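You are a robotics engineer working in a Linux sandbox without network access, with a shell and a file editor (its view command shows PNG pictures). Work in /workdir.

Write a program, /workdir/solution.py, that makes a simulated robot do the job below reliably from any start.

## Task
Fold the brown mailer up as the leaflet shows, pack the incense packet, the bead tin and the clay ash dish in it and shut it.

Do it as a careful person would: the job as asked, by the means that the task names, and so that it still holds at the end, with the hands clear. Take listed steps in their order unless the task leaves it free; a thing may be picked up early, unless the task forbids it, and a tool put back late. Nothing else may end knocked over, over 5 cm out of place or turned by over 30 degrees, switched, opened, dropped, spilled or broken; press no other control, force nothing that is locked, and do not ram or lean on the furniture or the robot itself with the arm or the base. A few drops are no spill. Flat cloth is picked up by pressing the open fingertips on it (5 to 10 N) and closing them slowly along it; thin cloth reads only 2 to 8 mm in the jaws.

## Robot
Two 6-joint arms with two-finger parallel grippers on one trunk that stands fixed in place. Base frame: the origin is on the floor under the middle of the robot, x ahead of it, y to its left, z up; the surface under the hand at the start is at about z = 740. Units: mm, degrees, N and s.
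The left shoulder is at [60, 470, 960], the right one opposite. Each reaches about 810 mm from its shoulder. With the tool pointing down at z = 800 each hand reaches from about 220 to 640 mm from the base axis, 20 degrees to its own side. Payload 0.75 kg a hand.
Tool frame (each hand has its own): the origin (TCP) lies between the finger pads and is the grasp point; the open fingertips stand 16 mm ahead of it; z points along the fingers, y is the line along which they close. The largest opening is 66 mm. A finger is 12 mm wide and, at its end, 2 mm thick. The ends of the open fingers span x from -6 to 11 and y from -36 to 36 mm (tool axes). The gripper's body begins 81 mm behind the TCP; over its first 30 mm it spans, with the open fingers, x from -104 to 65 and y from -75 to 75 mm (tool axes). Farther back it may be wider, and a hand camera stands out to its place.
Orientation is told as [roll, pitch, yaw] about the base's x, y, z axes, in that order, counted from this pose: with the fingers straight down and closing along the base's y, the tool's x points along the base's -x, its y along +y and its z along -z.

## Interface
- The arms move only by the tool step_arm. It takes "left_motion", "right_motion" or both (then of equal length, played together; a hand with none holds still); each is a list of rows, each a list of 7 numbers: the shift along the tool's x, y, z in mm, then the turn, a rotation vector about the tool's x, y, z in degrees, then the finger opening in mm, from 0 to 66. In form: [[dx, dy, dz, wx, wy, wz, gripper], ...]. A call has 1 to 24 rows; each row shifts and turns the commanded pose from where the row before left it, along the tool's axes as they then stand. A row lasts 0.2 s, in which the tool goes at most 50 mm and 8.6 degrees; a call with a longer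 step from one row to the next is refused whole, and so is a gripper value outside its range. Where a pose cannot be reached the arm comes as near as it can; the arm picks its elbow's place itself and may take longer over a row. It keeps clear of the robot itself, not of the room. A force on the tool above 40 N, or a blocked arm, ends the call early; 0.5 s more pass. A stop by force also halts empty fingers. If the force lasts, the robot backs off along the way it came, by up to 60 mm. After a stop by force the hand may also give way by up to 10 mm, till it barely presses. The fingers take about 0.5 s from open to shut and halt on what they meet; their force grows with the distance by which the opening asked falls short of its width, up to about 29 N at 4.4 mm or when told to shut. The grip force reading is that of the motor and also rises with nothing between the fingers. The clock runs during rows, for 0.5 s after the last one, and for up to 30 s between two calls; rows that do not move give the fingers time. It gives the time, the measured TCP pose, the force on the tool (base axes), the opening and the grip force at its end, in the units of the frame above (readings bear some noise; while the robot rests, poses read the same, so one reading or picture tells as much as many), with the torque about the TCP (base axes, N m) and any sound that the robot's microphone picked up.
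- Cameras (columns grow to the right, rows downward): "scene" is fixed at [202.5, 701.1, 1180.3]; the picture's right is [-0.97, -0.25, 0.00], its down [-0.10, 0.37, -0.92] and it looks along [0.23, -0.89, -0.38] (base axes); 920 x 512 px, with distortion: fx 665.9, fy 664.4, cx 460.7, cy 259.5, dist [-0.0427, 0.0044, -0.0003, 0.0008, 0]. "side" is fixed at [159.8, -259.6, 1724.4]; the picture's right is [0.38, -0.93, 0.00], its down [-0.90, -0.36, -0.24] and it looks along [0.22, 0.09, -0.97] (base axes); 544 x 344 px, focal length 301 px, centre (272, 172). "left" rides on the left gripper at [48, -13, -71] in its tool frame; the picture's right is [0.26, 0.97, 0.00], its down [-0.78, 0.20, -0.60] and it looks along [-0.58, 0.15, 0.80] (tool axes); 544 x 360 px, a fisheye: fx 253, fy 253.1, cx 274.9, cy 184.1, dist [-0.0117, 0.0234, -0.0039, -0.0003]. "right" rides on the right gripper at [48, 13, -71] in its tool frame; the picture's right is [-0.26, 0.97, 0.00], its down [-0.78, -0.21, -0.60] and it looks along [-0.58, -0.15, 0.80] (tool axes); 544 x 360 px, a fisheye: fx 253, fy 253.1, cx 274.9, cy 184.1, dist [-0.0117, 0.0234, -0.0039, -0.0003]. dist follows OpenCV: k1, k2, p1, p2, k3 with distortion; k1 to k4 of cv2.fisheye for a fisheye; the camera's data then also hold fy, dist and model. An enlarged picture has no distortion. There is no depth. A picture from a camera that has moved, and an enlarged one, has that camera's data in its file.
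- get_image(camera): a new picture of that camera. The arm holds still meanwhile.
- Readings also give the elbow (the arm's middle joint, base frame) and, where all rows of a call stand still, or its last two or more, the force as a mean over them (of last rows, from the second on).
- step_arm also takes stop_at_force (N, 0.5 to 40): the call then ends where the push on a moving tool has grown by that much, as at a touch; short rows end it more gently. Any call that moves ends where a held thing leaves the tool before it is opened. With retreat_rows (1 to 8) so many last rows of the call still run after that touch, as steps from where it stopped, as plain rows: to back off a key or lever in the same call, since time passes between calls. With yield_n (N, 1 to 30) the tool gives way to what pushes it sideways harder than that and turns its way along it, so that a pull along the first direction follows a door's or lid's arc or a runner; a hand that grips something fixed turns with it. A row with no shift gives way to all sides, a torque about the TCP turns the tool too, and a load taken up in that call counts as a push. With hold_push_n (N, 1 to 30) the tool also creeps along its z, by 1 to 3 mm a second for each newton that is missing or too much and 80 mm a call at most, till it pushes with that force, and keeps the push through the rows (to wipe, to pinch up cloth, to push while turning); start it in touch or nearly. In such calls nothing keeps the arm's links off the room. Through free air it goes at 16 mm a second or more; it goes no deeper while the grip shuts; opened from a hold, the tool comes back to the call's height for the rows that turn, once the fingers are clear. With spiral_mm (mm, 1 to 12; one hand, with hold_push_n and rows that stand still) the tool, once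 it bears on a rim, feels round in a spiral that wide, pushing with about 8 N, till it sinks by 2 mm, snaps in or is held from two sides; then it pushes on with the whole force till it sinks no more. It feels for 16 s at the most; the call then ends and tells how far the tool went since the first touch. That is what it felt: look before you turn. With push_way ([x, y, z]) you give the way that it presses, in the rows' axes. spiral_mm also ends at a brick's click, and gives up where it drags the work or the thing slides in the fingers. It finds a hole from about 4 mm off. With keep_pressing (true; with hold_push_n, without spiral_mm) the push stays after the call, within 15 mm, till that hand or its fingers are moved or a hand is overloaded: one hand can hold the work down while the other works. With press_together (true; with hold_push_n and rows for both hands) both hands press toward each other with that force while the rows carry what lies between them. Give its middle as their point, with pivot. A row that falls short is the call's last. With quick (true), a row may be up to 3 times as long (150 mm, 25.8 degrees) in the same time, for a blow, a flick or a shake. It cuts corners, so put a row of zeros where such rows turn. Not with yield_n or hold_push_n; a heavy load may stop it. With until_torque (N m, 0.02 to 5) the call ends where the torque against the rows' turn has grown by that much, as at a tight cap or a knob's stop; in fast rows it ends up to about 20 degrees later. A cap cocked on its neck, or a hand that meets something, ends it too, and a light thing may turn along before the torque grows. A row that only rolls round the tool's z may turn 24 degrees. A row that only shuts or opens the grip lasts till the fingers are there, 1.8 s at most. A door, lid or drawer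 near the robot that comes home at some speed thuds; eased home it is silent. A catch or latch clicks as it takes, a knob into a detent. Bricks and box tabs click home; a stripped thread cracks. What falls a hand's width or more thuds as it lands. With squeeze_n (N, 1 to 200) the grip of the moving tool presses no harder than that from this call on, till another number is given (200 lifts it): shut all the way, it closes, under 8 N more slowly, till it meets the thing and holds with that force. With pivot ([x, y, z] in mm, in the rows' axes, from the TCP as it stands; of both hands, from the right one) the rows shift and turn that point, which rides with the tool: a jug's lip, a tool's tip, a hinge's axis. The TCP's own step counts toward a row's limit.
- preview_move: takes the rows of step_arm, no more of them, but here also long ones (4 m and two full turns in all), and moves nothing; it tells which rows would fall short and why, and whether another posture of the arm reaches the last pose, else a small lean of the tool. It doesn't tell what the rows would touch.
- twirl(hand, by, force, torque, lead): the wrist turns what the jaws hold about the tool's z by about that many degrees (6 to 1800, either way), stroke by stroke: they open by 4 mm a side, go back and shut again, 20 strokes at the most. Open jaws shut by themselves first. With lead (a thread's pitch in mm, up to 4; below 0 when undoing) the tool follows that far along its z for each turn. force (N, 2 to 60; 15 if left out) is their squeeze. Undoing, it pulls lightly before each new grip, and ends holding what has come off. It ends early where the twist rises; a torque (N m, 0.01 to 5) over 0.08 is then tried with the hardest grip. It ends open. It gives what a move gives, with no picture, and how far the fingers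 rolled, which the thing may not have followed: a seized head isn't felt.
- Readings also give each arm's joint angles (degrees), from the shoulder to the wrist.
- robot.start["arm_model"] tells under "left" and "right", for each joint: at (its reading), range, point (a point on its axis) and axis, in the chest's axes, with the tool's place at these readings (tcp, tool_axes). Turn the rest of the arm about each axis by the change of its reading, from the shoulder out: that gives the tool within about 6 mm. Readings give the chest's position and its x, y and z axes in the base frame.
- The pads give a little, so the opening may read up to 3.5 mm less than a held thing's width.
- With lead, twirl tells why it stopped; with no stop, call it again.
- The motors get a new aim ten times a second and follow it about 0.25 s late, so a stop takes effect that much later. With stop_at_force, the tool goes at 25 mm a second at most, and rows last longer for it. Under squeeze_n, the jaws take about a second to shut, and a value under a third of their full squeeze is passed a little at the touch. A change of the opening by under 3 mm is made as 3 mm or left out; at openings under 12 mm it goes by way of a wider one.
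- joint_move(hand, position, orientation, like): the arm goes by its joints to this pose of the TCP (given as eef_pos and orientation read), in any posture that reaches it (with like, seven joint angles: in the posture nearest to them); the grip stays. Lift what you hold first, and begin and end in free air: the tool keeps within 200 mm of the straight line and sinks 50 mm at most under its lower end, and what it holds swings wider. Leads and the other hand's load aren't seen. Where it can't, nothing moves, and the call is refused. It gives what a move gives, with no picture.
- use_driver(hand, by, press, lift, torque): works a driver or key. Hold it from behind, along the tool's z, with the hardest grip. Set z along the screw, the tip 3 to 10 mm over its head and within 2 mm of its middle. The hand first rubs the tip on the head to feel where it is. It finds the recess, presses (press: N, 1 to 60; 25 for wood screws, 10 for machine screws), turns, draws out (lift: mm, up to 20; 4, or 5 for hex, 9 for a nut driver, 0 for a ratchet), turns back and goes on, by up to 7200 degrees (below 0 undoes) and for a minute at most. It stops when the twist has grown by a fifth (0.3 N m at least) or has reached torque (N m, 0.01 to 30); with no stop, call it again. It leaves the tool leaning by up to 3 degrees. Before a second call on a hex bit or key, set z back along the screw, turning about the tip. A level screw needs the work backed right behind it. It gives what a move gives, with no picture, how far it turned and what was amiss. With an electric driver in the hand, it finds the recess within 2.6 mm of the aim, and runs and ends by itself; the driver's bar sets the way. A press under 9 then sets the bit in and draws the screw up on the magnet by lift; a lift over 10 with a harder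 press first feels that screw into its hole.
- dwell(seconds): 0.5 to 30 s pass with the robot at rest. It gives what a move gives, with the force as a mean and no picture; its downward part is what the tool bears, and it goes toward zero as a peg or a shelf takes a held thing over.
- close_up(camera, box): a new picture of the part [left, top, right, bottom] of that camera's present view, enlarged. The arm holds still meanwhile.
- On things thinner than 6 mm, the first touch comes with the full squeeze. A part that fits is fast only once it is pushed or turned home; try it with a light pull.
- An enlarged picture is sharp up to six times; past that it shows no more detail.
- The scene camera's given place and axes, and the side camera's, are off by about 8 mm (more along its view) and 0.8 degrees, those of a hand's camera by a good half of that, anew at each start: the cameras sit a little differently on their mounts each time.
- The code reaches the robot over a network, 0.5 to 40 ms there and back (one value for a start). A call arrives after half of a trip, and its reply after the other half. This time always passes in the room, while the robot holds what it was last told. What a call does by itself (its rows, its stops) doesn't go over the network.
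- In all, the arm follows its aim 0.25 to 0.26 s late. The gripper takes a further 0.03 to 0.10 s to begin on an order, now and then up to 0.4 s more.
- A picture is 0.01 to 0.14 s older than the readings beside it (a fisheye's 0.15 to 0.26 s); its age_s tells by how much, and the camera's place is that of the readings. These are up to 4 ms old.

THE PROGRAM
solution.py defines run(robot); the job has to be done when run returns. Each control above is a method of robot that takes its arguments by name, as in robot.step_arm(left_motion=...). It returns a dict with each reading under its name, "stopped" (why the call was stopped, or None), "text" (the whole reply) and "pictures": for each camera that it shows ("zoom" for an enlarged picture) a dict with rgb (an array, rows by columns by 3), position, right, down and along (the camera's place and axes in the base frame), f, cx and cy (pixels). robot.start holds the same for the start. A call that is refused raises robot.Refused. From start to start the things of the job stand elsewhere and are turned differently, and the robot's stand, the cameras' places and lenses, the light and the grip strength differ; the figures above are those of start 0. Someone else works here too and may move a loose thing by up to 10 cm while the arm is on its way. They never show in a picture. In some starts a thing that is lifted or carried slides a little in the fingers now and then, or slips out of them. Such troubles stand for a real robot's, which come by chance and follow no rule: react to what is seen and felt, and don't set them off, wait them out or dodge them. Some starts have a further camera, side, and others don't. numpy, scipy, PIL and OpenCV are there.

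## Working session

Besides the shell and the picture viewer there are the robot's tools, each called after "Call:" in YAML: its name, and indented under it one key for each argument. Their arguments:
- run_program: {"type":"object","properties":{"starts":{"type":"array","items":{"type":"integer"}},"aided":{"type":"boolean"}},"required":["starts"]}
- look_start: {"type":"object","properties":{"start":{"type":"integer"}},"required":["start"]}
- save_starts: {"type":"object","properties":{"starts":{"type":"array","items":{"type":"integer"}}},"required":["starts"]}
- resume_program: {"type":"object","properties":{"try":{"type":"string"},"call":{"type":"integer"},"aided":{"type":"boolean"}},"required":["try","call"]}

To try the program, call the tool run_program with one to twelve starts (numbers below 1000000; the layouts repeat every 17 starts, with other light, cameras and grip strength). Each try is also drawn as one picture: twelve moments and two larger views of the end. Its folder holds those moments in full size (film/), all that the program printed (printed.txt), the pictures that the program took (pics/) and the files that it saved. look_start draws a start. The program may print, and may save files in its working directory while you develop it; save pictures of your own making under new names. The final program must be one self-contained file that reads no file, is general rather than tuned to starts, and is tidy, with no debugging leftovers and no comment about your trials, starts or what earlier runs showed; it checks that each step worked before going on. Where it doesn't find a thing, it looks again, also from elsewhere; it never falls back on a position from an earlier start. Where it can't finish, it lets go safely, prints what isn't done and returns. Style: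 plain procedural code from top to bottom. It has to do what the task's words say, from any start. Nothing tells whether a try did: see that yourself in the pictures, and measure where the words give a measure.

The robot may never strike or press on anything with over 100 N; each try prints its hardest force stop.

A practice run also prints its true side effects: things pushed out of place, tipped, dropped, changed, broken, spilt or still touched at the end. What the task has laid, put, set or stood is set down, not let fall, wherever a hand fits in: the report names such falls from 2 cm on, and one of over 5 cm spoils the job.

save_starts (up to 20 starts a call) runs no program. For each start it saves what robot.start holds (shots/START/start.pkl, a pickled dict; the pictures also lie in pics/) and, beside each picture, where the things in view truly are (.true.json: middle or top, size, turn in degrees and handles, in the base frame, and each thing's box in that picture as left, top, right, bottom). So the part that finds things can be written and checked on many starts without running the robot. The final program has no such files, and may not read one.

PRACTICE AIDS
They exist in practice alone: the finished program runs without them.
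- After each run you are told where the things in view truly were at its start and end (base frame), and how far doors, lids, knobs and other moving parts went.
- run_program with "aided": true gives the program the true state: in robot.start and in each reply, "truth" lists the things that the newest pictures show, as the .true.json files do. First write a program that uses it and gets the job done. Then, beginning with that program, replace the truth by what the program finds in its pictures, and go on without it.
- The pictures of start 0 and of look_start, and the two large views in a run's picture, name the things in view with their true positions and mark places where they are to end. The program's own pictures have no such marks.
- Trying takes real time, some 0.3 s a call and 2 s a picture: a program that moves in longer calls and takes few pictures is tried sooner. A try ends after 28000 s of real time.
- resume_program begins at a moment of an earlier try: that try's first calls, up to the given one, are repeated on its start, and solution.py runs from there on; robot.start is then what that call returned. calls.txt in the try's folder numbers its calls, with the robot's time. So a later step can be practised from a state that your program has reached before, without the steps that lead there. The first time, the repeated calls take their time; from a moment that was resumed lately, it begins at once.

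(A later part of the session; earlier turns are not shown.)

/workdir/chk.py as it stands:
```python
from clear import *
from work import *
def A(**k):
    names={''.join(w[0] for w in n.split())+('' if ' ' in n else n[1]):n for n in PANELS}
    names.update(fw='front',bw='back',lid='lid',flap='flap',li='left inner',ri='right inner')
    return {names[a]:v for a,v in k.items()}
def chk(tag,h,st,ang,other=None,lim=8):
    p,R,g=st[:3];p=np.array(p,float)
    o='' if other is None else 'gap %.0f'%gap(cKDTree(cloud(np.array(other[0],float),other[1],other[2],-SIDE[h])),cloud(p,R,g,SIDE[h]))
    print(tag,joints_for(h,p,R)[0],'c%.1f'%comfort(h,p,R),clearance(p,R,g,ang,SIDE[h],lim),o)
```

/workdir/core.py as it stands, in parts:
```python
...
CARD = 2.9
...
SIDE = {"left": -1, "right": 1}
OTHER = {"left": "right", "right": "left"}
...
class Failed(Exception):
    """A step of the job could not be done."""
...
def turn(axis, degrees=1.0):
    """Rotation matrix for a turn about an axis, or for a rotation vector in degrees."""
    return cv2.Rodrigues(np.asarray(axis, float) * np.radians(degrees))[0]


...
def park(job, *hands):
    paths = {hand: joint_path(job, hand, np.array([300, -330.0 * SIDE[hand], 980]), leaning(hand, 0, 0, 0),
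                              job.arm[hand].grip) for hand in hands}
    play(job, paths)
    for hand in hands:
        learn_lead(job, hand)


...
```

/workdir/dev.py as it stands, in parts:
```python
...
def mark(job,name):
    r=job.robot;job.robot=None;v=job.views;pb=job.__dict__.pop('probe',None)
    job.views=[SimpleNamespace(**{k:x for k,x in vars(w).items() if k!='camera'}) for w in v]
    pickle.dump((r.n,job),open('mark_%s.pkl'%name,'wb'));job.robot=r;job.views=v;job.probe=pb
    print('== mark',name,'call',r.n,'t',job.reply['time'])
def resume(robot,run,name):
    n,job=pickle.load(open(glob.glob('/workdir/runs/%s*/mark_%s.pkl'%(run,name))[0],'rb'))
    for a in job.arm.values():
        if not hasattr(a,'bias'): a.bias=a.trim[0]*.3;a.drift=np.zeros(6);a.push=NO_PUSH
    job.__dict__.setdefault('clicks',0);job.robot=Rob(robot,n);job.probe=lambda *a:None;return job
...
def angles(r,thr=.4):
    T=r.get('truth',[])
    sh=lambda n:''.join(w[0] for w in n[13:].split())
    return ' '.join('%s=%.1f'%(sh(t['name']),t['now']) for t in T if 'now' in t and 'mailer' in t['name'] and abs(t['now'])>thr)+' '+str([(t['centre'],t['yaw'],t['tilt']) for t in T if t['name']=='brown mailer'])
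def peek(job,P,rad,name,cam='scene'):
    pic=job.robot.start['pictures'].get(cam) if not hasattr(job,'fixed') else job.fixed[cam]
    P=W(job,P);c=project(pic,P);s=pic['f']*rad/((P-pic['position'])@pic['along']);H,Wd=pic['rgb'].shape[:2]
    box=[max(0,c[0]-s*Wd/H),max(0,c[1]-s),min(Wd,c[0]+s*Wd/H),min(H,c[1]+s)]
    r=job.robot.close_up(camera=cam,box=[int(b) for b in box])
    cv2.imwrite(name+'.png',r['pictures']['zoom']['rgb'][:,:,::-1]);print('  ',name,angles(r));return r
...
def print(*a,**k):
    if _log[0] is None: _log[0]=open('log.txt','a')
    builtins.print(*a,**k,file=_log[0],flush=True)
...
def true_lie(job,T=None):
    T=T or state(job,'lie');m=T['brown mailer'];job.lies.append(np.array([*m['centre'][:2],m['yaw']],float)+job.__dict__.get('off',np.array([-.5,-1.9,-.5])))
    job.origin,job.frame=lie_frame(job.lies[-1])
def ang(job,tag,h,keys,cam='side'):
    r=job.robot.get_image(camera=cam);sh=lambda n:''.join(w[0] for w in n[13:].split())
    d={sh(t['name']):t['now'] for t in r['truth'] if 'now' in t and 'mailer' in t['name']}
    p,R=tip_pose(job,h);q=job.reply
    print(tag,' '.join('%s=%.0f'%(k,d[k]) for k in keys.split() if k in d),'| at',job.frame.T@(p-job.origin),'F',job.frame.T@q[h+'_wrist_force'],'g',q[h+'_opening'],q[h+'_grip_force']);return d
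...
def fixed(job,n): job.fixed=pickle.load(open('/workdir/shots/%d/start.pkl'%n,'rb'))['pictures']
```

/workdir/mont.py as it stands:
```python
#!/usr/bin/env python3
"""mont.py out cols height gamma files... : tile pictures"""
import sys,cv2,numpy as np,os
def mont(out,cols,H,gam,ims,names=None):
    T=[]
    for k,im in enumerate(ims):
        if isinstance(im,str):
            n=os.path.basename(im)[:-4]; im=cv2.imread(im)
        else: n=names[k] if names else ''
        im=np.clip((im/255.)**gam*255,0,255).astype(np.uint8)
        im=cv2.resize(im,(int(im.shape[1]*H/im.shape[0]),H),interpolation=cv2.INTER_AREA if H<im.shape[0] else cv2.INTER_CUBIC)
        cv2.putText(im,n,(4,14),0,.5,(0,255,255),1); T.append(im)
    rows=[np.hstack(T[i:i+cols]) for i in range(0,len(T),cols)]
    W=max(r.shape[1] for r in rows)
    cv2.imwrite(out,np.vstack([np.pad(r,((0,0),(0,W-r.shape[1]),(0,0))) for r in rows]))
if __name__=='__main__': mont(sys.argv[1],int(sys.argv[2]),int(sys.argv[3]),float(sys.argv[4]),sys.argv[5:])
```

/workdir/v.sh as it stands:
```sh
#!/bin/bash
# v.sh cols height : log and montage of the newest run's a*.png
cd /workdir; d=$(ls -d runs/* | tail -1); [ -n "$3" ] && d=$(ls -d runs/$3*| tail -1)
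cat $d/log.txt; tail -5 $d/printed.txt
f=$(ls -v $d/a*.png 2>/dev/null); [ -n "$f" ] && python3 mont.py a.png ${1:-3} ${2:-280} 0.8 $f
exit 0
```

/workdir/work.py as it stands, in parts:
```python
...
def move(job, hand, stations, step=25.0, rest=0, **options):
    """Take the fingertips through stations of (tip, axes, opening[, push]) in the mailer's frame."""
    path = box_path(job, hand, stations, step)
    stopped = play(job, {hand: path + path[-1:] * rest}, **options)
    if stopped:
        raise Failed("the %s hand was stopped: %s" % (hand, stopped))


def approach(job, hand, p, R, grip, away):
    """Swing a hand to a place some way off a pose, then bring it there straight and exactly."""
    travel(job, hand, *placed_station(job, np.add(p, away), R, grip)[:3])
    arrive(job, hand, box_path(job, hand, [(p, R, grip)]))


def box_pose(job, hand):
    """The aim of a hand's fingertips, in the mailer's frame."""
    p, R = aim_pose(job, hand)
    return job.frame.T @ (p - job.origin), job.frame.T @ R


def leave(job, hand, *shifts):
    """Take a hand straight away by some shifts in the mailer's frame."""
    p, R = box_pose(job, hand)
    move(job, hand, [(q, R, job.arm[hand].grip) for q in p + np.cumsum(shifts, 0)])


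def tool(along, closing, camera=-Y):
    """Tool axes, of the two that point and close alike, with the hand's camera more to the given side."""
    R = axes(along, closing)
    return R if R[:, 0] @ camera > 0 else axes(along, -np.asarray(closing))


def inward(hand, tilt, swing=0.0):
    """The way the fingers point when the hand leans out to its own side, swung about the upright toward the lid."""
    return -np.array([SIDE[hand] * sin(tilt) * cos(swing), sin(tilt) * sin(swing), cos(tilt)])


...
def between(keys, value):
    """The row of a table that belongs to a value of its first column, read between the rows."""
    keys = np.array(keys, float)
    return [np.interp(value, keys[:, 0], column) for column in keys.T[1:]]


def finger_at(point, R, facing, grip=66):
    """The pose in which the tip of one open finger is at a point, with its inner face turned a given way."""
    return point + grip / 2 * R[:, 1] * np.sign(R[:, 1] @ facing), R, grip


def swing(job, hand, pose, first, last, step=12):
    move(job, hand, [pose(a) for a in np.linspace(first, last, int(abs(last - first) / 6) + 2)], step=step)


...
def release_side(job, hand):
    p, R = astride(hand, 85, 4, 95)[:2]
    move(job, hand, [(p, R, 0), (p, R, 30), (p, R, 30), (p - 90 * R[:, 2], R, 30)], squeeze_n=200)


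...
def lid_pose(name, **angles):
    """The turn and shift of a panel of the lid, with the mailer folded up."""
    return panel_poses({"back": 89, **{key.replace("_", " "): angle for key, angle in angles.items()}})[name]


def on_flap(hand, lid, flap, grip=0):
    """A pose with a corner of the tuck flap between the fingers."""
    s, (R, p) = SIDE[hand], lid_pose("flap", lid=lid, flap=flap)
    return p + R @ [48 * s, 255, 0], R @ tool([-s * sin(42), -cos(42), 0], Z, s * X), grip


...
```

```bash
cd /workdir && python3 - <<'E'
s=open('work.py').read()
i=s.index('def on_flap(')
s=s[:i]+'''def from_side(hand, tilt, swung=0):
    """Tool axes for a hand that reaches in from its own side, closing level."""
    along = inward(hand, tilt, swung)
    return tool(along, np.cross(along, Z), -Z)


def on_lid(hand, grip=0):
    """A pose with the standing lid and its flat wing between the fingers."""
    R, p = lid_pose("lid")
    return p + R @ [62 * SIDE[hand], 172, 0], from_side(hand, 68), grip


def on_flap(hand, angle, grip=0):
    """A pose with a corner of the tuck flap between the fingers."""
    s, (R, p) = SIDE[hand], lid_pose("flap", flap=angle)
    return p + R @ [58 * s, 254, 0], R @ tool([-s * cos(8), -sin(8), 0], Z, -Y), grip


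WING_SWEEP = [(126, 74, 30, 0), (126, 57, 30, 0), (121, 35, 26, 0), (106, 19, 14, 36), (88, 13, 2, 58), (60, 14, 0, 54),
              (24, 14, 0, 48)]


def round_wing(hand, x, y, swung, grip):
    """A pose with the front finger's tip at x and y, to sweep a wing round, and the other finger behind the lid."""
    return finger_at(np.array([SIDE[hand] * x, y, 120]), from_side(hand, 70, swung), Y, grip)


def round_corner(hand, lid, flap, reach):
    """A pose with one fingertip on the tuck flap and the other, as far as it reaches, on the lid."""
    (R1, p1), (R2, p2) = lid_pose("lid", lid=lid), lid_pose("flap", lid=lid, flap=flap)
    R = turn(X, np.interp(lid, [10, 60], [0, 20])) @ tool(inward(hand, 8), Y, SIDE[hand] * X)
    touch, across = p2 + R2 @ [SIDE[hand] * 28, 222 + reach, -CARD / 2], R[:, 1] * np.sign(R[1, 1])
    return finger_at(touch, R, Y, min(66, ((touch - p1) @ R1[:, 2] + CARD / 2 + 2) / -(across @ R1[:, 2])))


CLOSING = [(0, 50, 38), (0, 60, 38), (10, 76, 38), (22, 95, 38), (35, 110, 36), (50, 118, 33), (58, 118, 31), (67, 114, 30)]
'''
open('work.py','w').write(s)
E
cat > t1.py <<'E'
from chk import *
S=dict(fw=89,bw=89,lfe=90,lbe=90,rfe=90,rbe=90,lo=90,ro=90,lt=82,rt=82,li=98,ri=98)
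for h in SIDE:
  o=OTHER[h];c=h[0]
  chk('lid',h,on_lid(h),A(**S))
  for st,a in zip(WING_SWEEP+[(24,31,0,26)],(0,0,28,58,84,120,134,157)):
    chk('%s wing %d'%(h,a),h,round_wing(h,*st),A(**S,**{c+'w':a,'flap':0 if h=='left' else 60}),on_lid(o) if h=='left' else on_flap(o,60))
for h in ('left',):
  for f in (0,30,60,90,100,110):
    chk('%s flap %d'%(h,f),h,on_flap(h,f),A(**S,lw=92,flap=f),on_lid(OTHER[h]))
for h in SIDE:
  for l,f,r in CLOSING:
    st=round_corner(h,l,f,r);print(st[0].round(),st[1][:,2].round(2),round(st[2]))
    chk('%s corner %d %d'%(h,l,f),h,st,A(**S,lw=92,rw=92,lid=l,flap=f))
E
python3 t1.py
```

```text
lid [  27   33  109   97   57 -139] c2.1 ['f+/lid -16(d8)', 'f+/left wing -27(d18)', 'f-/lid -16(d8)', 'f-/left wing -27(d18)'] 
left wing 0 [  16   47   82   66   88 -130] c2.0 [] gap inf
left wing 0 [  17   44   87   67   86 -133] c2.2 ['f+/left wing -6(d8)', 'f-/left wing -6(d8)'] gap inf
left wing 28 [  18   40   96   70   81 -136] c2.3 ['f+/left wing 2(d8)', 'f-/left wing -2(d8)'] gap inf
left wing 58 [  20   35  106   82   71 -139] c2.1 ['f-/left wing 2(d8)'] gap inf
left wing 84 [  23   32  113   96   62 -143] c1.8 ['f-/left wing 4(d8)'] gap inf
left wing 120 [  28   32  112  101   58 -143] c1.8 ['f-/left wing 4(d8)'] gap inf
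left wing 134 [  32   34  108  104   55 -141] c1.9 ['f+/lid 4(d66)', 'f+/flap 4(d66)', 'f+/left wing 4(d66)', 'f-/left wing 2(d18)'] gap inf
left wing 157 [  32   35  107  103   55 -140] c2.0 ['f+/lid -49(d8)', 'f+/flap 0(d66)', 'f+/left wing -6(d52)', 'f-/left wing 3(d8)'] gap inf
lid [  34   37  101  100   51 -134] c2.1 ['f+/lid -16(d8)', 'f+/right wing -27(d18)', 'f-/lid -16(d8)', 'f-/right wing -27(d18)'] 
right wing 0 [  23   50   75   69   84 -125] c1.5 [] gap inf
right wing 0 [  24   47   80   70   83 -127] c1.8 ['f+/right wing -6(d8)', 'f-/right wing -6(d8)'] gap inf
right wing 28 [  25   43   90   74   77 -131] c2.3 ['f+/right wing -2(d8)', 'f-/right wing 2(d8)'] gap inf
right wing 58 [  28   38   99   86   66 -134] c2.1 ['f+/right wing 2(d8)'] gap inf
right wing 84 [  31   35  106  100   56 -139] c1.8 ['f+/right wing 4(d8)'] gap inf
right wing 120 [  35   36  104  104   53 -139] c1.8 ['f+/right wing 4(d8)'] gap inf
right wing 134 [  39   38   99  106   49 -136] c2.0 ['f+/right wing 2(d18)', 'f-/lid 4(d66)', 'f-/flap 5(d66)', 'f-/right wing 4(d66)'] gap inf
right wing 157 [  39   39   98  105   49 -135] c2.0 ['f+/right wing 3(d8)', 'f-/lid -49(d8)', 'f-/flap 0(d66)', 'f-/right wing -6(d52)'] gap inf
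left flap 0 [  25   28  110  104   67 -138] c2.1 ['f+/flap -12(d8)', 'f-/flap -12(d8)'] gap inf
left flap 30 [  27   26  117  112   66 -174] c-0.3 ['f+/flap -12(d8)', 'f-/flap -12(d8)'] gap inf
left flap 60 [ 29  27 122 120  69 147] c1.0 ['f+/flap -12(d8)', 'f-/flap -12(d8)'] gap inf
left flap 90 [ 30  32 123 125  75 111] c0.7 ['f+/flap -12(d8)', 'f-/flap -12(d8)', 'f-/left wing 2(d23)'] gap inf
left flap 100 [ 30  34 122 126  77 100] c0.6 ['f+/flap -12(d8)', 'f-/flap -12(d8)', 'f-/left wing -2(d21)'] gap inf
left flap 110 [ 30  36 121 126  79  89] c0.6 ['f+/flap -12(d8)', 'f+/left wing 7(d26)', 'f-/flap -12(d8)', 'f-/left wing -7(d21)'] gap inf
[-28.  45. 195.] [ 0.14  0.   -0.99] 32
left corner 0 50 [ 48  34  61   5  79 -43] c1.2 ['f-/flap -9(d8)'] 
[-28.  43. 190.] [ 0.14  0.   -0.99] 36
left corner 0 60 [ 48  34  62   5  78 -43] c1.3 ['f-/flap 3(d8)'] 
[-28.  21. 173.] [ 0.14  0.   -0.99] 40
left corner 10 76 [ 50  31  70   5  73 -41] c1.9 ['f-/flap 6(d8)'] 
[-28.   4. 149.] [ 0.14  0.08 -0.99] 43
left corner 22 95 [ 53  28  80   1  63 -37] c2.6 ['f+/lid 4(d8)', 'f+/flap 7(d13)', 'f-/flap 6(d8)'] 
[-28.  -6. 127.] [ 0.14  0.17 -0.98] 41
left corner 35 110 [ 56  27  87  -5  54 -32] c3.1 ['f+/lid 5(d8)', 'f-/flap 5(d8)'] 
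[-28. -14. 107.] [ 0.14  0.27 -0.95] 40
left corner 50 118 [ 59  26  94 -13  46 -24] c3.0 ['f+/lid 6(d8)', 'f-/flap 3(d8)'] 
[-28. -18.  97.] [ 0.14  0.33 -0.94] 40
left corner 58 118 [ 61  26  96 -19  42 -18] c2.6 ['f+/lid 6(d8)', 'f-/flap 3(d8)'] 
[-28. -21.  85.] [ 0.14  0.34 -0.93] 45
left corner 67 114 [ 62  27  98 -21  40 -15] c2.4 ['f+/lid 7(d8)', 'f-/flap 2(d8)'] 
[ 28.  45. 195.] [-0.14  0.   -0.99] 32
right corner 0 50 [ 52  49  34   5  91 -37] c-1.0 ['f+/flap -9(d8)'] 
[ 28.  43. 190.] [-0.14  0.   -0.99] 36
right corner 0 60 [ 52  48  37   5  89 -37] c-1.0 ['f+/flap 3(d8)'] 
[ 28.  21. 173.] [-0.14  0.   -0.99] 40
right corner 10 76 [ 54  43  49   5  81 -36] c-0.2 ['f+/flap 6(d8)'] 
[ 28.   4. 149.] [-0.14  0.08 -0.99] 43
right corner 22 95 [ 57  39  62   0  70 -33] c1.1 ['f+/flap 6(d8)', 'f-/lid 4(d8)', 'f-/flap 7(d13)'] 
[ 28.  -6. 127.] [-0.14  0.17 -0.98] 41
right corner 35 110 [ 60  37  70  -5  61 -29] c1.8 ['f+/flap 5(d8)', 'f-/lid 5(d8)'] 
[ 28. -14. 107.] [-0.14  0.27 -0.95] 40
right corner 50 118 [ 63  36  77 -13  53 -22] c2.3 ['f+/flap 3(d8)', 'f-/lid 6(d8)'] 
[ 28. -18.  97.] [-0.14  0.33 -0.94] 40
right corner 58 118 [ 65  35  80 -18  50 -17] c2.6 ['f+/flap 3(d8)', 'f-/lid 6(d8)'] 
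[ 28. -21.  85.] [-0.14  0.34 -0.93] 45
right corner 67 114 [ 65  36  82 -20  48 -15] c2.7 ['f+/flap 2(d8)', 'f-/lid 7(d8)'] 
```

```bash
cd /workdir && sed -i 's/R @ tool(\[-s \* cos(8), -sin(8), 0\], Z, -Y), grip/R @ tool([-s * cos(8), -sin(8), 0], Z, Y), grip/; s/@ tool(inward(hand, 8), Y, SIDE\[hand\] \* X)/@ tool(inward(hand, 14), Y, SIDE[hand] * X)/' work.py && cat >> work.py <<'E'


def pinch(job, hand, pose, depth):
    """Slide the open fingers over card and shut them on it."""
    p, R, _ = pose
    approach(job, hand, p, R, 44, -depth * R[:, 2])
    move(job, hand, [(p, R, 0)], rest=4)
    if not 1 < job.reply[hand + "_opening"] < 5:
        raise Failed("the %s hand did not catch the card" % hand)


def unpinch(job, hand, depth, grip=44):
    p, R = box_pose(job, hand)
    move(job, hand, [(p, R, grip)] * 3 + [(p - depth * R[:, 2], R, grip)])


def fold_wing(job, hand):
    """Sweep a wing round and squeeze it toward the lid, well past its place."""
    approach(job, hand, *round_wing(hand, *WING_SWEEP[0]), 50 * SIDE[hand] * X + 20 * Y + 20 * Z)
    move(job, hand, [round_wing(hand, *station) for station in WING_SWEEP[1:5]], step=10)
    job.probe("swept")
    move(job, hand, [round_wing(hand, *station) for station in WING_SWEEP[5:]], step=10)
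    job.probe("in")
    move(job, hand, [round_wing(hand, 24, 30, 0, 27)], step=5)
    job.robot.dwell(seconds=8)
    job.probe("squeezed")
    move(job, hand, [round_wing(hand, 24, 8, 0, 58), round_wing(hand, 70, 4, 0, 62), round_wing(hand, 140, 4, 0, 62)], step=10)
    job.probe("left")


def fold_flap(job, hand):
    """Take the tuck flap by a corner and bend it over; the hand keeps hold of it."""
    pinch(job, hand, on_flap(hand, 0), 70)
    swing(job, hand, lambda angle: on_flap(hand, angle), 0, 98)
    job.robot.dwell(seconds=4)
    job.probe("flap")
    swing(job, hand, lambda angle: on_flap(hand, angle), 98, 60)


def shut_lid(job, hand):
    """Bring the lid down by its front corner, with the tuck flap bent in behind the front wall."""
    approach(job, hand, *round_corner(hand, 0, 35, 38), 40 * Z)
    for station in CLOSING:
        move(job, hand, [round_corner(hand, *station)], step=7)
        job.probe(station)
E
cat > solution.py <<'E'
import sys; sys.path.insert(0,'/workdir')
from dev import *
def run(robot):
    job=resume(robot,'064_start4','rseated');fixed(job,4)
    job.h='left'
    def pr(t):
        ang(job,t,job.h,'l lf tf llw rlw bw','scene');print('     ',angles(job.robot.last))
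    job.probe=pr
    release_side(job,'left');release_side(job,'right');park(job,'left','right')
    true_lie(job);peek(job,(0,0,90),150,'a0');mark(job,'box')
    pinch(job,'right',on_lid('right'),100)
    fold_wing(job,'left');peek(job,(0,0,90),150,'a1')
    fold_flap(job,'left');peek(job,(0,0,90),150,'a2')
    unpinch(job,'right',100);job.h='right'
    fold_wing(job,'right')
    unpinch(job,'left',70,30);park(job,'left','right');peek(job,(0,0,90),150,'a3');true_lie(job);mark(job,'wings');job.h='left'
    shut_lid(job,'left');peek(job,(0,0,60),100,'a4');mark(job,'tucked')
E
```

```text
(no output)
```

Call:
resume_program:
  try: "064_start4"
  call: 322
  aided: true

```text
start 4: the program ran to its end; ended at 677 s after 82 calls; force stops 0; side effects: mailer lid is still touched; mailer flap is still touched; picture: runs/065_start4/film.png
truly, at the start (base frame, mm): brown mailer middle [373.0, -67.0, 741.0], turned -77.0 degrees; incense packet middle [321.0, -357.0, 749.0], turned 145.0 degrees; brown mailer inside top [377.0, -66.0, 743.0], turned -77.0 degrees; bead tin middle [567.0, 291.0, 749.0], turned 32.0 degrees; clay ash dish middle [567.0, -237.0, 748.0], turned -143.0 degrees; brown mailer left outer wall middle [345.0, 55.0, 741.0], turned to -0.0 degrees (shut 90.0, open 0.0); brown mailer left wall top middle [337.0, 89.0, 741.0], turned to 0.0 degrees (shut 90.0, open 0.0); brown mailer left inner wall middle [329.0, 122.0, 741.0], turned to 0.0 degrees (shut 90.0, open 0.0); brown mailer left back ear middle [429.0, 63.0, 741.0], turned to 0.0 degrees (shut 90.0, open 0.0); brown mailer left front ear middle [265.0, 25.0, 741.0], turned to -0.0 degrees (shut 90.0, open 0.0); brown mailer right front ear middle [317.0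, -197.0, 741.0], turned to -0.0 degrees (shut 90.0, open 0.0); brown mailer right wall top middle [410.0, -222.0, 741.0], turned to 0.0 degrees (shut 90.0, open 0.0); brown mailer right outer wall middle [402.0, -188.0, 741.0], turned to -0.0 degrees (shut 90.0, open 0.0); brown mailer right inner wall middle [418.0, -256.0, 741.0], turned to 0.0 degrees (shut 90.0, open 0.0); brown mailer back wall middle [457.0, -47.0, 741.0], turned to -0.0 degrees (shut 90.0, open 0.0); brown mailer front wall middle [290.0, -86.0, 741.0], turned to 0.0 degrees (shut 90.0, open 0.0)
truly, at the end (base frame, mm): brown mailer middle [320.0, 14.0, 741.0], turned -114.0 degrees; incense packet middle [321.0, -357.0, 749.0], turned 145.0 degrees; brown mailer inside top [324.0, 12.0, 743.0], turned -114.0 degrees; bead tin middle [567.0, 291.0, 749.0], turned 32.0 degrees; clay ash dish middle [567.0, -237.0, 748.0], turned -143.0 degrees; brown mailer lid middle [350.0, 1.0, 853.0], turned to 21.3 degrees (shut 90.0, open 0.0); brown mailer tuck flap middle [318.0, 15.0, 878.0], turned to 124.6 degrees (shut 90.0, open 0.0); brown mailer left lid wing middle [371.0, 93.0, 845.0], turned to 62.1 degrees (shut 90.0, open 0.0); brown mailer left wall top middle [357.0, 96.0, 804.0], turned to 95.0 degrees (shut 90.0, open 0.0); brown mailer back wall middle [369.0, -8.0, 773.0], turned to 91.2 degrees (shut 90.0, open 0.0); brown mailer left inner wall middle [356.0, 93.0, 773.0], turned to 85.4 degrees (shut 90.0, open 0.0); brown mailer left outer wall middle [359.0, 99.0, 773.0], turned to 89.6 degrees (shut 90.0, open 0.0); brown mailer left back ear middle [384.0, 84.0, 771.0], turned to 89.5 degrees (shut 90.0, open 0.0); brown mailer front wall middle [271.0, 36.0, 773.0], turned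 to 89.6 degrees (shut 90.0, open 0.0); brown mailer left front ear middle [330.0, 109.0, 772.0], turned to 89.5 degrees (shut 90.0, open 0.0); brown mailer right wall top middle [283.0, -68.0, 805.0], turned to 82.5 degrees (shut 90.0, open 0.0)
truly, parts that move: brown mailer left outer wall turns from 90 (shut) to 0 (open) degrees: -0 at the start, -0.1 to 90.4 on the way, 89.6 at the end; brown mailer left wall top turns from 90 (shut) to 0 (open) degrees: 0 at the start, 0 to 99.1 on the way, 95 at the end; brown mailer left inner wall turns from 90 (shut) to 0 (open) degrees: 0 at the start, 0 to 109.3 on the way, 85.4 at the end; brown mailer left back ear turns from 90 (shut) to 0 (open) degrees: 0 at the start, 0 to 92.9 on the way, 89.5 at the end; brown mailer left front ear turns from 90 (shut) to 0 (open) degrees: -0 at the start, -0 to 92.3 on the way, 89.5 at the end; brown mailer right front ear turns from 90 (shut) to 0 (open) degrees: -0 at the start, -0 to 89.5 on the way, 89.5 at the end; brown mailer right wall top turns from 90 (shut) to 0 (open) degrees: 0 at the start, 0 to 98.1 on the way, 82.5 at the end; brown mailer right outer wall turns from 90 (shut) to 0 (open) degrees: -0 at the start, -0 to 90.4 on the way, 89.6 at the end
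```

```bash
cd /workdir && ./v.sh 3 330
```

```text
  S lie lwt=81.1 lfe=89.5 low=89.6 liw=98.2 lbe=89.5 [([375.0, 26.0, 741.0], -90.0, 0)]
   a0 lwt=81.1 lfe=89.5 low=89.6 liw=98.2 lbe=89.5 [([375.0, 26.0, 741.0], -90.0, 0)]
== mark box call 329 t 562.4
swept l=-0 tf=-0 llw=43 rlw=1 bw=90 | at [-97.   51.  119.2] F [-3.8  4.8 -2.3] g 57.7 0.1
      rlw=1.4 llw=43.2 l=-0.5 rwt=82.6 lwt=81.1 rbe=89.5 lbe=89.5 riw=96.7 row=89.6 bw=89.6 [([363.0, 18.0, 742.0], -83.0, 1)]
in l=0 tf=-0 llw=110 rlw=1 bw=90 | at [-26.4  40.2 119.1] F [-3.4 -2.4  1.2] g 48.4 5.5
      llw=110.4 rlw=1.3 lwt=81.1 rwt=82.6 rbe=89.5 lbe=89.5 liw=98.2 bw=89.7 riw=96.7 [([382.0, 19.0, 742.0], -92.0, 0)]
squeezed l=0 tf=-0 llw=116 rlw=0 bw=90 | at [-28.4  49.  120.3] F [-1.8 -2.4  1.1] g 44.0 28.8
      llw=115.8 lwt=81.1 rwt=82.6 rbe=89.5 lbe=89.5 bw=89.7 liw=98.2 riw=96.7 [([387.0, 26.0, 743.0], -97.0, 1)]
left l=-0 tf=-0 llw=66 rlw=0 | at [-139.4   34.7  118.4] F [-0.   2.6 -1.5] g 62.3 0.0
      llw=65.6 rwt=82.6 lwt=81.1 rbe=89.5 riw=96.7 row=89.6 lbe=89.5 low=89.6 [([379.0, 21.0, 742.0], -91.0, 0)]
   a1 llw=65.6 rwt=82.6 lwt=81.1 rbe=89.5 riw=96.7 row=89.6 lbe=89.5 low=89.6 [([379.0, 21.0, 743.0], -91.0, 0)]
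flap l=5 tf=88 llw=65 rlw=0 bw=90 | at [-58.1  26.9 168.6] F [-2.6 -3.4  6.7] g 2.5 28.6
      llw=64.7 l=5.3 tf=87.6 rwt=82.6 rbe=89.5 lwt=81.1 riw=96.7 row=89.6 bw=89.8 rfe=89.5 [([382.0, 19.0, 744.0], -91.0, 1)]
   a2 llw=65.6 tf=58.3 rwt=82.6 rbe=89.5 riw=96.7 row=89.6 bw=90.0 lwt=81.1 rfe=89.5 [([377.0, 20.0, 743.0], -90.0, 1)]
swept l=-1 tf=67 llw=66 rlw=22 bw=90 | at [ 96.2  51.  117.6] F [ 2.2  4.3 -2.9] g 57.7 0.1
      rlw=21.7 llw=65.5 tf=67.0 l=-0.9 rwt=82.6 rbe=89.5 lwt=81.1 riw=96.7 row=89.6 bw=90.0 liw=98.1 [([342.0, 30.0, 753.0], -100.0, 7)]
in l=-1 tf=73 llw=66 rlw=34 bw=90 | at [ 56.4  66.2 108.8] F [18.3 -1.8 -1.8] g 48.0 0.0
      rlw=33.7 llw=65.8 tf=73.1 l=-1.2 rwt=82.6 rbe=89.5 lwt=81.1 riw=96.7 bw=90.0 row=89.6 liw=98.1 [([340.0, 67.0, 761.0], -102.0, 16)]
squeezed l=-2 tf=62 llw=66 rlw=15 bw=90 | at [ 40.2  57.3 115. ] F [10.4 -3.4  0.3] g 26.4 0.0
      l=-1.5 llw=65.5 rlw=15.2 tf=62.5 bw=90.0 rwt=82.6 rbe=89.5 lwt=81.1 riw=96.7 row=89.6 liw=98.1 [([356.0, 42.0, 750.0], -107.0, 3)]
left l=-0 tf=60 llw=65 rlw=8 bw=90 | at [140.1  35.  119.2] F [-1.6  3.3 -2.4] g 61.7 0.1
      llw=65.4 rlw=7.5 tf=59.5 rbe=89.5 rwt=82.6 row=89.6 riw=96.7 lwt=81.1 bw=90.0 rfe=89.5 [([344.0, 0.0, 763.0], -112.0, 12)]
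   a3 rlw=7.5 llw=65.3 rwt=82.6 lwt=81.1 lfe=89.5 rbe=89.5 tf=49.9 [([341.0, 5.0, 741.0], -116.0, 0)]
  S lie rlw=7.5 llw=65.3 rwt=82.6 lwt=81.1 lfe=89.5 rbe=89.5 tf=49.9 [([341.0, 5.0, 741.0], -116.0, 0)]
== mark wings call 383 t 660.0
(0, 50, 38) l=0 tf=50 llw=65 rlw=8 bw=90 | at [-27.3  45.4 195.3] F [2.4 6.7 0.9] g 31.9 0.2
      tf=50.0 llw=65.3 rlw=7.5 lwt=81.1 bw=90.0 lbe=89.5 liw=98.1 rwt=82.6 low=89.6 lfe=89.5 [([341.0, 5.0, 741.0], -116.0, 0)]
(0, 60, 38) l=2 tf=52 llw=65 rlw=8 bw=90 | at [-27.4  43.5 192.2] F [2.7 7.2 2.5] g 36.0 0.1
      tf=52.0 l=2.1 llw=65.3 rlw=7.5 lwt=81.1 bw=90.0 lbe=89.5 liw=98.1 rwt=82.6 low=89.6 lfe=89.5 [([341.0, 5.0, 741.0], -116.0, 0)]
(10, 76, 38) l=9 tf=69 llw=65 rlw=8 bw=91 | at [-27.5  22.  177.6] F [2.6 5.9 2.9] g 40.9 0.1
      tf=68.7 l=9.3 llw=65.3 lwt=81.1 rlw=7.5 bw=91.0 liw=98.1 lbe=89.5 low=89.6 rwt=82.5 fw=89.6 [([340.0, 5.0, 741.0], -116.0, 0)]
(22, 95, 38) l=17 tf=93 llw=65 rlw=8 bw=91 | at [-27.7   7.3 157.7] F [1.6 4.7 3.7] g 43.7 0.0
      tf=93.1 l=16.8 llw=65.1 lwt=81.1 rlw=7.5 bw=91.2 liw=98.1 low=89.6 fw=89.6 lbe=89.5 lfe=89.5 [([340.0, 5.0, 741.0], -116.0, 0)]
(35, 110, 36) l=19 tf=111 llw=64 rlw=8 bw=91 | at [-28.1   2.9 143. ] F [1.2 4.4 7.3] g 41.2 1.3
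      tf=111.4 l=18.7 llw=64.3 lwt=85.6 liw=93.9 bw=91.2 fw=89.6 low=89.6 lbe=89.5 lfe=89.5 rlw=7.5 [([340.0, 5.0, 741.0], -116.0, 0)]
(50, 118, 33) l=22 tf=123 llw=64 rlw=8 bw=91 | at [-28.7   1.9 132.7] F [ 1.5  5.8 10.4] g 39.7 3.3
      tf=123.3 l=21.7 llw=63.5 lwt=94.9 liw=85.5 fw=89.6 bw=91.2 low=89.6 lfe=89.5 lbe=89.5 rlw=7.5 [([340.0, 5.0, 741.0], -116.0, 0)]
(58, 118, 31) l=22 tf=134 llw=63 rlw=8 bw=91 | at [-28.1  -2.9 122.4] F [1.  6.9 9. ] g 40.3 5.1
      tf=134.4 l=21.7 llw=62.9 lwt=95.0 liw=85.4 bw=91.2 fw=89.6 low=89.6 lbe=89.5 lfe=89.5 rlw=7.5 [([332.0, 9.0, 741.0], -116.0, 0)]
(67, 114, 30) l=21 tf=125 llw=62 bw=91 | at [-28.9  -9.3  98.6] F [-0.2  4.4  7.5] g 46.8 4.4
      l=21.3 tf=124.7 llw=62.1 lwt=95.0 bw=91.2 liw=85.4 low=89.6 lbe=89.5 fw=89.6 lfe=89.5 rwt=82.5 [([320.0, 14.0, 741.0], -114.0, 0)]
   a4 l=21.3 tf=124.7 llw=62.1 lwt=95.0 bw=91.2 liw=85.4 low=89.6 lbe=89.5 fw=89.6 lfe=89.5 rwt=82.5 [([320.0, 14.0, 741.0], -114.0, 0)]
== mark tucked call 404 t 677.0
```

View /workdir/a.png

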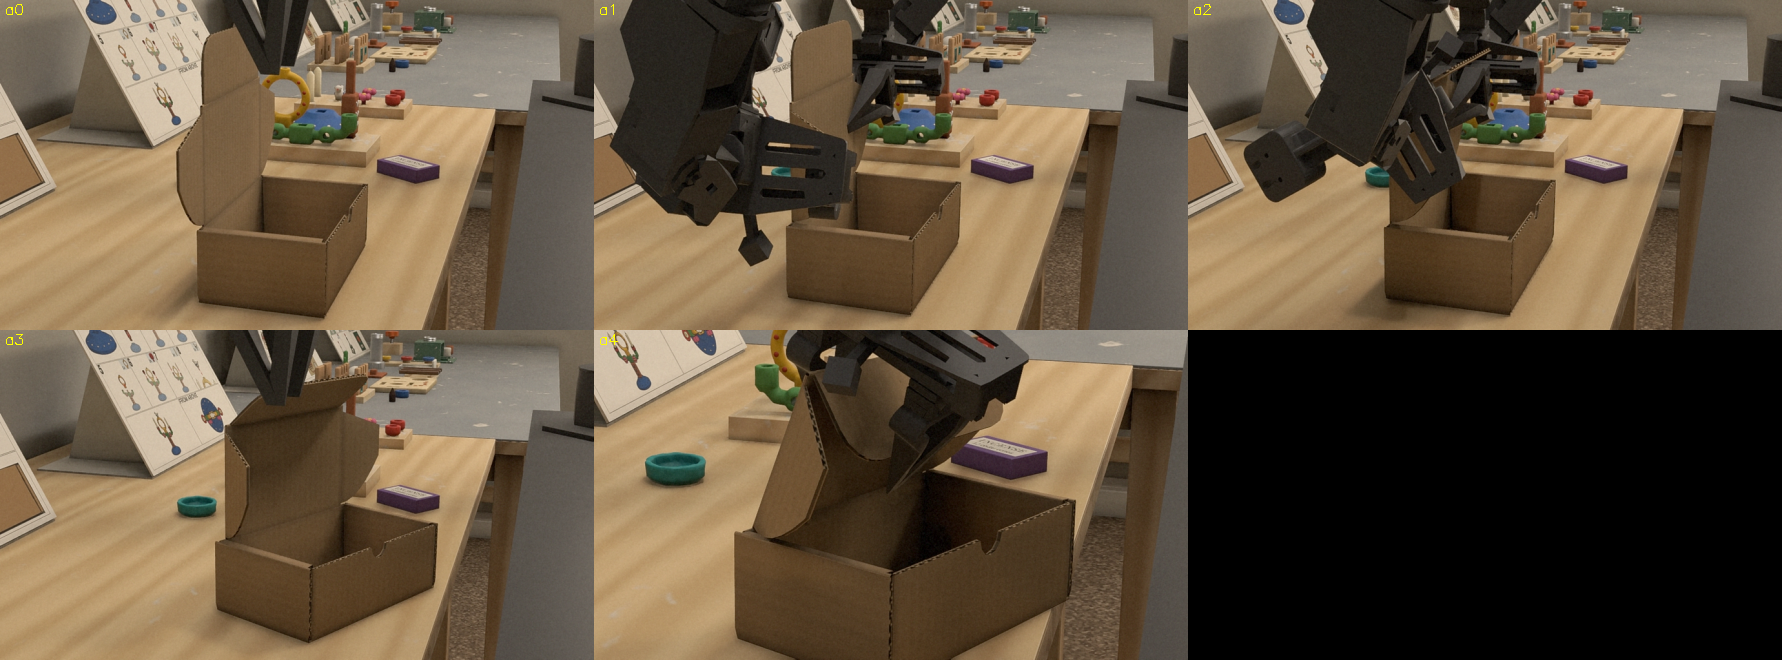

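```bash
cd /workdir && python3 - <<'E'
s=open('work.py').read()
a=s.index('def on_lid(');b=s.index('def on_flap(')
s=s[:a]+'''def over_flap(hand):
    """A pose with the standing tuck flap between the fingers, taken from above."""
    R, p = lid_pose("flap")
    return p + R @ [8 * SIDE[hand], 250, 0], tool(inward(hand, 25), Y, SIDE[hand] * X), 0


'''+s[b:]
a=s.index('WING_SWEEP =');b=s.index('def round_corner(')
s=s[:a]+'''def round_wing(hand, angle):
    """A pose with the front finger's tip on the outer face of a wing, and the other finger behind the lid."""
    s, (R, p) = SIDE[hand], lid_pose(hand + " wing", **{hand + "_wing": angle})
    swung, grip, push = between([(0, 30, 0, 0), (30, 26, 0, 0.8), (60, 12, 44, 1.4), (90, 0, 52, 2), (105, 0, 49, 2),
                                 (120, 0, 39, 2), (140, 0, 29, 1.6), (160, 0, 17, 1)], angle)
    return (*finger_at(p + R @ [122 * s, 174, -CARD / 2], from_side(hand, 70, swung), Y, grip),
            push * (R[:, 2] if angle < 100 else -s * X))


'''+s[b:]
a=s.index('def fold_wing(');b=s.index('def shut_lid(')
s=s[:a]+'''def hold_lid(job, hand):
    """Take the tuck flap from above and press the mailer on the table through its lid."""
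    pinch(job, hand, over_flap(hand), 60)
    move(job, hand, [(*over_flap(hand), -16 * Z)])


def fold_wing(job, hand):
    """Sweep a wing round and squeeze it toward the lid, well past its place."""
    def pose(angle):
        return round_wing(hand, angle)

    approach(job, hand, *pose(-22)[:3], 50 * SIDE[hand] * X + 20 * Y + 20 * Z)
    for a, b in ((-22, 30), (30, 60), (60, 90), (90, 120), (120, 156)):
        swing(job, hand, pose, a, b)
        job.probe(b)
    job.robot.dwell(seconds=8)
    job.probe("squeezed")
    swing(job, hand, pose, 156, 90)
    leave(job, hand, 60 * SIDE[hand] * X + 20 * Z)
    job.probe("left")


def fold_flap(job, hand):
    """Take the tuck flap by a corner and bend it over, leaning on it so that the mailer stays."""
    def pose(angle):
        return (*on_flap(hand, angle), -5 * Z)

    pinch(job, hand, on_flap(hand, 0), 70)
    swing(job, hand, pose, 0, 95)
    job.robot.dwell(seconds=4)
    job.probe("flap")
    swing(job, hand, pose, 95, 56)
    unpinch(job, hand, 70, 30)


'''+s[b:]
open('work.py','w').write(s)
E
cat > t1.py <<'E'
from chk import *
S=dict(fw=89,bw=89,lfe=90,lbe=90,rfe=90,rbe=90,lo=90,ro=90,lt=82,rt=82,li=98,ri=98)
for h in SIDE:
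  o=OTHER[h];c=h[0]
  chk('lid',h,over_flap(h),A(**S))
  for a in (-22,0,30,60,90,120,156):
    chk('%s wing %d'%(h,a),h,round_wing(h,a),A(**S,**{c+'w':a+2}),over_flap(o))
E
python3 t1.py
cat > solution.py <<'E'
import sys; sys.path.insert(0,'/workdir')
from dev import *
def run(robot):
    job=resume(robot,'065_start4','box');fixed(job,4)
    job.h='left'
    def pr(t):
        ang(job,t,job.h,'l tf llw rlw bw','scene');print('     ',angles(job.robot.last)[-36:],'aim',box_pose(job,job.h)[0])
    job.probe=pr
    hold_lid(job,'right');mark(job,'held')
    fold_wing(job,'left');peek(job,(0,0,90),150,'a1')
    unpinch(job,'right',60);park(job,'right');true_lie(job);job.h='right'
    hold_lid(job,'left')
    fold_wing(job,'right');peek(job,(0,0,90),150,'a2')
    unpinch(job,'left',60);park(job,'left','right');true_lie(job);mark(job,'wings');job.h='left'
    fold_flap(job,'left');park(job,'left');true_lie(job);peek(job,(0,0,90),150,'a3');mark(job,'flap')
    shut_lid(job,'left');peek(job,(0,0,60),100,'a4');mark(job,'tucked')
E
```

```text
lid [ 44  30  71  20  63 -53] c2.0 ['f+/flap -24(d8)', 'f-/flap -24(d8)'] 
left wing -22 [  17   47   81   67   87 -130] c2.0 ['f+/left wing 2(d8)', 'f-/left wing -9(d8)'] gap inf
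left wing 0 [  17   44   86   67   86 -132] c2.2 ['f+/left wing 4(d8)', 'f-/left wing -7(d8)'] gap inf
left wing 30 [  18   40   96   71   81 -135] c2.3 ['f+/left wing 5(d8)', 'f-/left wing 2(d8)'] gap inf
left wing 60 [  20   35  105   83   69 -138] c2.1 ['f-/left wing 4(d8)'] gap inf
left wing 90 [  24   31  114   98   60 -144] c1.8 ['f-/left wing 6(d8)'] gap inf
left wing 120 [  27   32  113  100   58 -143] c1.8 ['f+/lid 2(d23)', 'f+/left wing 3(d23)', 'f-/left wing 5(d8)'] gap inf
left wing 156 [  29   34  109  101   57 -141] c1.9 ['f+/lid -32(d23)', 'f+/left wing -4(d44)', 'f-/left wing 3(d8)'] gap inf
lid [ 48  40  53  18  69 -45] c0.2 ['f+/flap -24(d8)', 'f-/flap -24(d8)'] 
right wing -22 [  24   50   74   70   84 -124] c1.5 ['f+/right wing -9(d8)', 'f-/right wing 2(d8)'] gap inf
right wing 0 [  24   48   79   70   83 -127] c1.8 ['f+/right wing -7(d8)', 'f-/right wing 4(d8)'] gap inf
right wing 30 [  25   43   89   74   77 -130] c2.3 ['f+/right wing 2(d8)', 'f-/right wing 5(d8)'] gap inf
right wing 60 [  28   38   99   87   65 -134] c2.2 ['f+/right wing 4(d8)'] gap inf
right wing 90 [  32   34  107  103   55 -140] c1.8 ['f+/right wing 6(d8)'] gap inf
right wing 120 [  35   35  105  104   53 -139] c1.8 ['f+/right wing 5(d8)', 'f-/lid 2(d23)', 'f-/right wing 3(d23)'] gap inf
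right wing 156 [  36   38  101  103   52 -136] c2.0 ['f+/right wing 3(d8)', 'f-/lid -32(d23)', 'f-/right wing -4(d44)'] gap inf
```

Call:
resume_program:
  try: "065_start4"
  call: 329
  aided: true

```text
start 4: the program ran to its end; ended at 705 s after 99 calls; force stops 0; side effects: mailer flap is still touched; picture: runs/066_start4/film.png
truly, at the start (base frame, mm): brown mailer middle [373.0, -67.0, 741.0], turned -77.0 degrees; incense packet middle [321.0, -357.0, 749.0], turned 145.0 degrees; brown mailer inside top [377.0, -66.0, 743.0], turned -77.0 degrees; bead tin middle [567.0, 291.0, 749.0], turned 32.0 degrees; clay ash dish middle [567.0, -237.0, 748.0], turned -143.0 degrees; brown mailer left outer wall middle [345.0, 55.0, 741.0], turned to -0.0 degrees (shut 90.0, open 0.0); brown mailer left wall top middle [337.0, 89.0, 741.0], turned to 0.0 degrees (shut 90.0, open 0.0); brown mailer left inner wall middle [329.0, 122.0, 741.0], turned to 0.0 degrees (shut 90.0, open 0.0); brown mailer left back ear middle [429.0, 63.0, 741.0], turned to 0.0 degrees (shut 90.0, open 0.0); brown mailer left front ear middle [265.0, 25.0, 741.0], turned to -0.0 degrees (shut 90.0, open 0.0); brown mailer right front ear middle [317.0, -197.0, 741.0], turned to -0.0 degrees (shut 90.0, open 0.0); brown mailer right wall top middle [410.0, -222.0, 741.0], turned to 0.0 degrees (shut 90.0, open 0.0); brown mailer right outer wall middle [402.0, -188.0, 741.0], turned to -0.0 degrees (shut 90.0, open 0.0); brown mailer right inner wall middle [418.0, -256.0, 741.0], turned to 0.0 degrees (shut 90.0, open 0.0); brown mailer back wall middle [457.0, -47.0, 741.0], turned to -0.0 degrees (shut 90.0, open 0.0); brown mailer front wall middle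 [290.0, -86.0, 741.0], turned to 0.0 degrees (shut 90.0, open 0.0)
truly, at the end (base frame, mm): brown mailer middle [426.0, 2.0, 741.0], turned -97.0 degrees; incense packet middle [321.0, -357.0, 749.0], turned 145.0 degrees; brown mailer inside top [430.0, 1.0, 743.0], turned -97.0 degrees; bead tin middle [567.0, 291.0, 749.0], turned 32.0 degrees; clay ash dish middle [567.0, -237.0, 748.0], turned -143.0 degrees; brown mailer tuck flap middle [355.0, 10.0, 816.0], turned to 49.9 degrees (shut 90.0, open 0.0); brown mailer lid middle [428.0, 2.0, 818.0], turned to 73.7 degrees (shut 90.0, open 0.0); brown mailer front wall middle [372.0, 8.0, 773.0], turned to 89.6 degrees (shut 90.0, open 0.0); brown mailer left lid wing middle [431.0, 83.0, 796.0], turned to 91.8 degrees (shut 90.0, open 0.0); brown mailer left wall top middle [436.0, 92.0, 805.0], turned to 81.1 degrees (shut 90.0, open 0.0); brown mailer left front ear middle [406.0, 95.0, 772.0], turned to 89.5 degrees (shut 90.0, open 0.0); brown mailer left inner wall middle [436.0, 88.0, 775.0], turned to 98.1 degrees (shut 90.0, open 0.0); brown mailer left outer wall middle [437.0, 95.0, 773.0], turned to 89.6 degrees (shut 90.0, open 0.0); brown mailer left back ear middle [466.0, 88.0, 771.0], turned to 89.5 degrees (shut 90.0, open 0.0); brown mailer right lid wing middle [413.0, -77.0, 796.0], turned to 96.3 degrees (shut 90.0, open 0.0); brown mailer back wall middle [479.0, -4.0, 773.0], turned to 91.2 degrees (shut 90.0, open 0.0)
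truly, parts that move: brown mailer left outer wall turns from 90 (shut) to 0 (open) degrees: -0 at the start, -0 to 89.7 on the way, 89.6 at the end; brown mailer left wall top turns from 90 (shut) to 0 (open) degrees: 0 at the start, 0 to 81.2 on the way, 81.1 at the end; brown mailer left inner wall turns from 90 (shut) to 0 (open) degrees: 0 at the start, 0 to 99.1 on the way, 98.1 at the end; brown mailer left back ear turns from 90 (shut) to 0 (open) degrees: 0 at the start, 0 to 89.5 on the way, 89.5 at the end; brown mailer left front ear turns from 90 (shut) to 0 (open) degrees: -0 at the start, -0 to 89.5 on the way, 89.5 at the end; brown mailer right front ear turns from 90 (shut) to 0 (open) degrees: -0 at the start, -0 to 89.5 on the way, 89.5 at the end; brown mailer right wall top turns from 90 (shut) to 0 (open) degrees: 0 at the start, 0 to 82.9 on the way, 82.6 at the end; brown mailer right outer wall turns from 90 (shut) to 0 (open) degrees: -0 at the start, -0 to 89.7 on the way, 89.6 at the end
```

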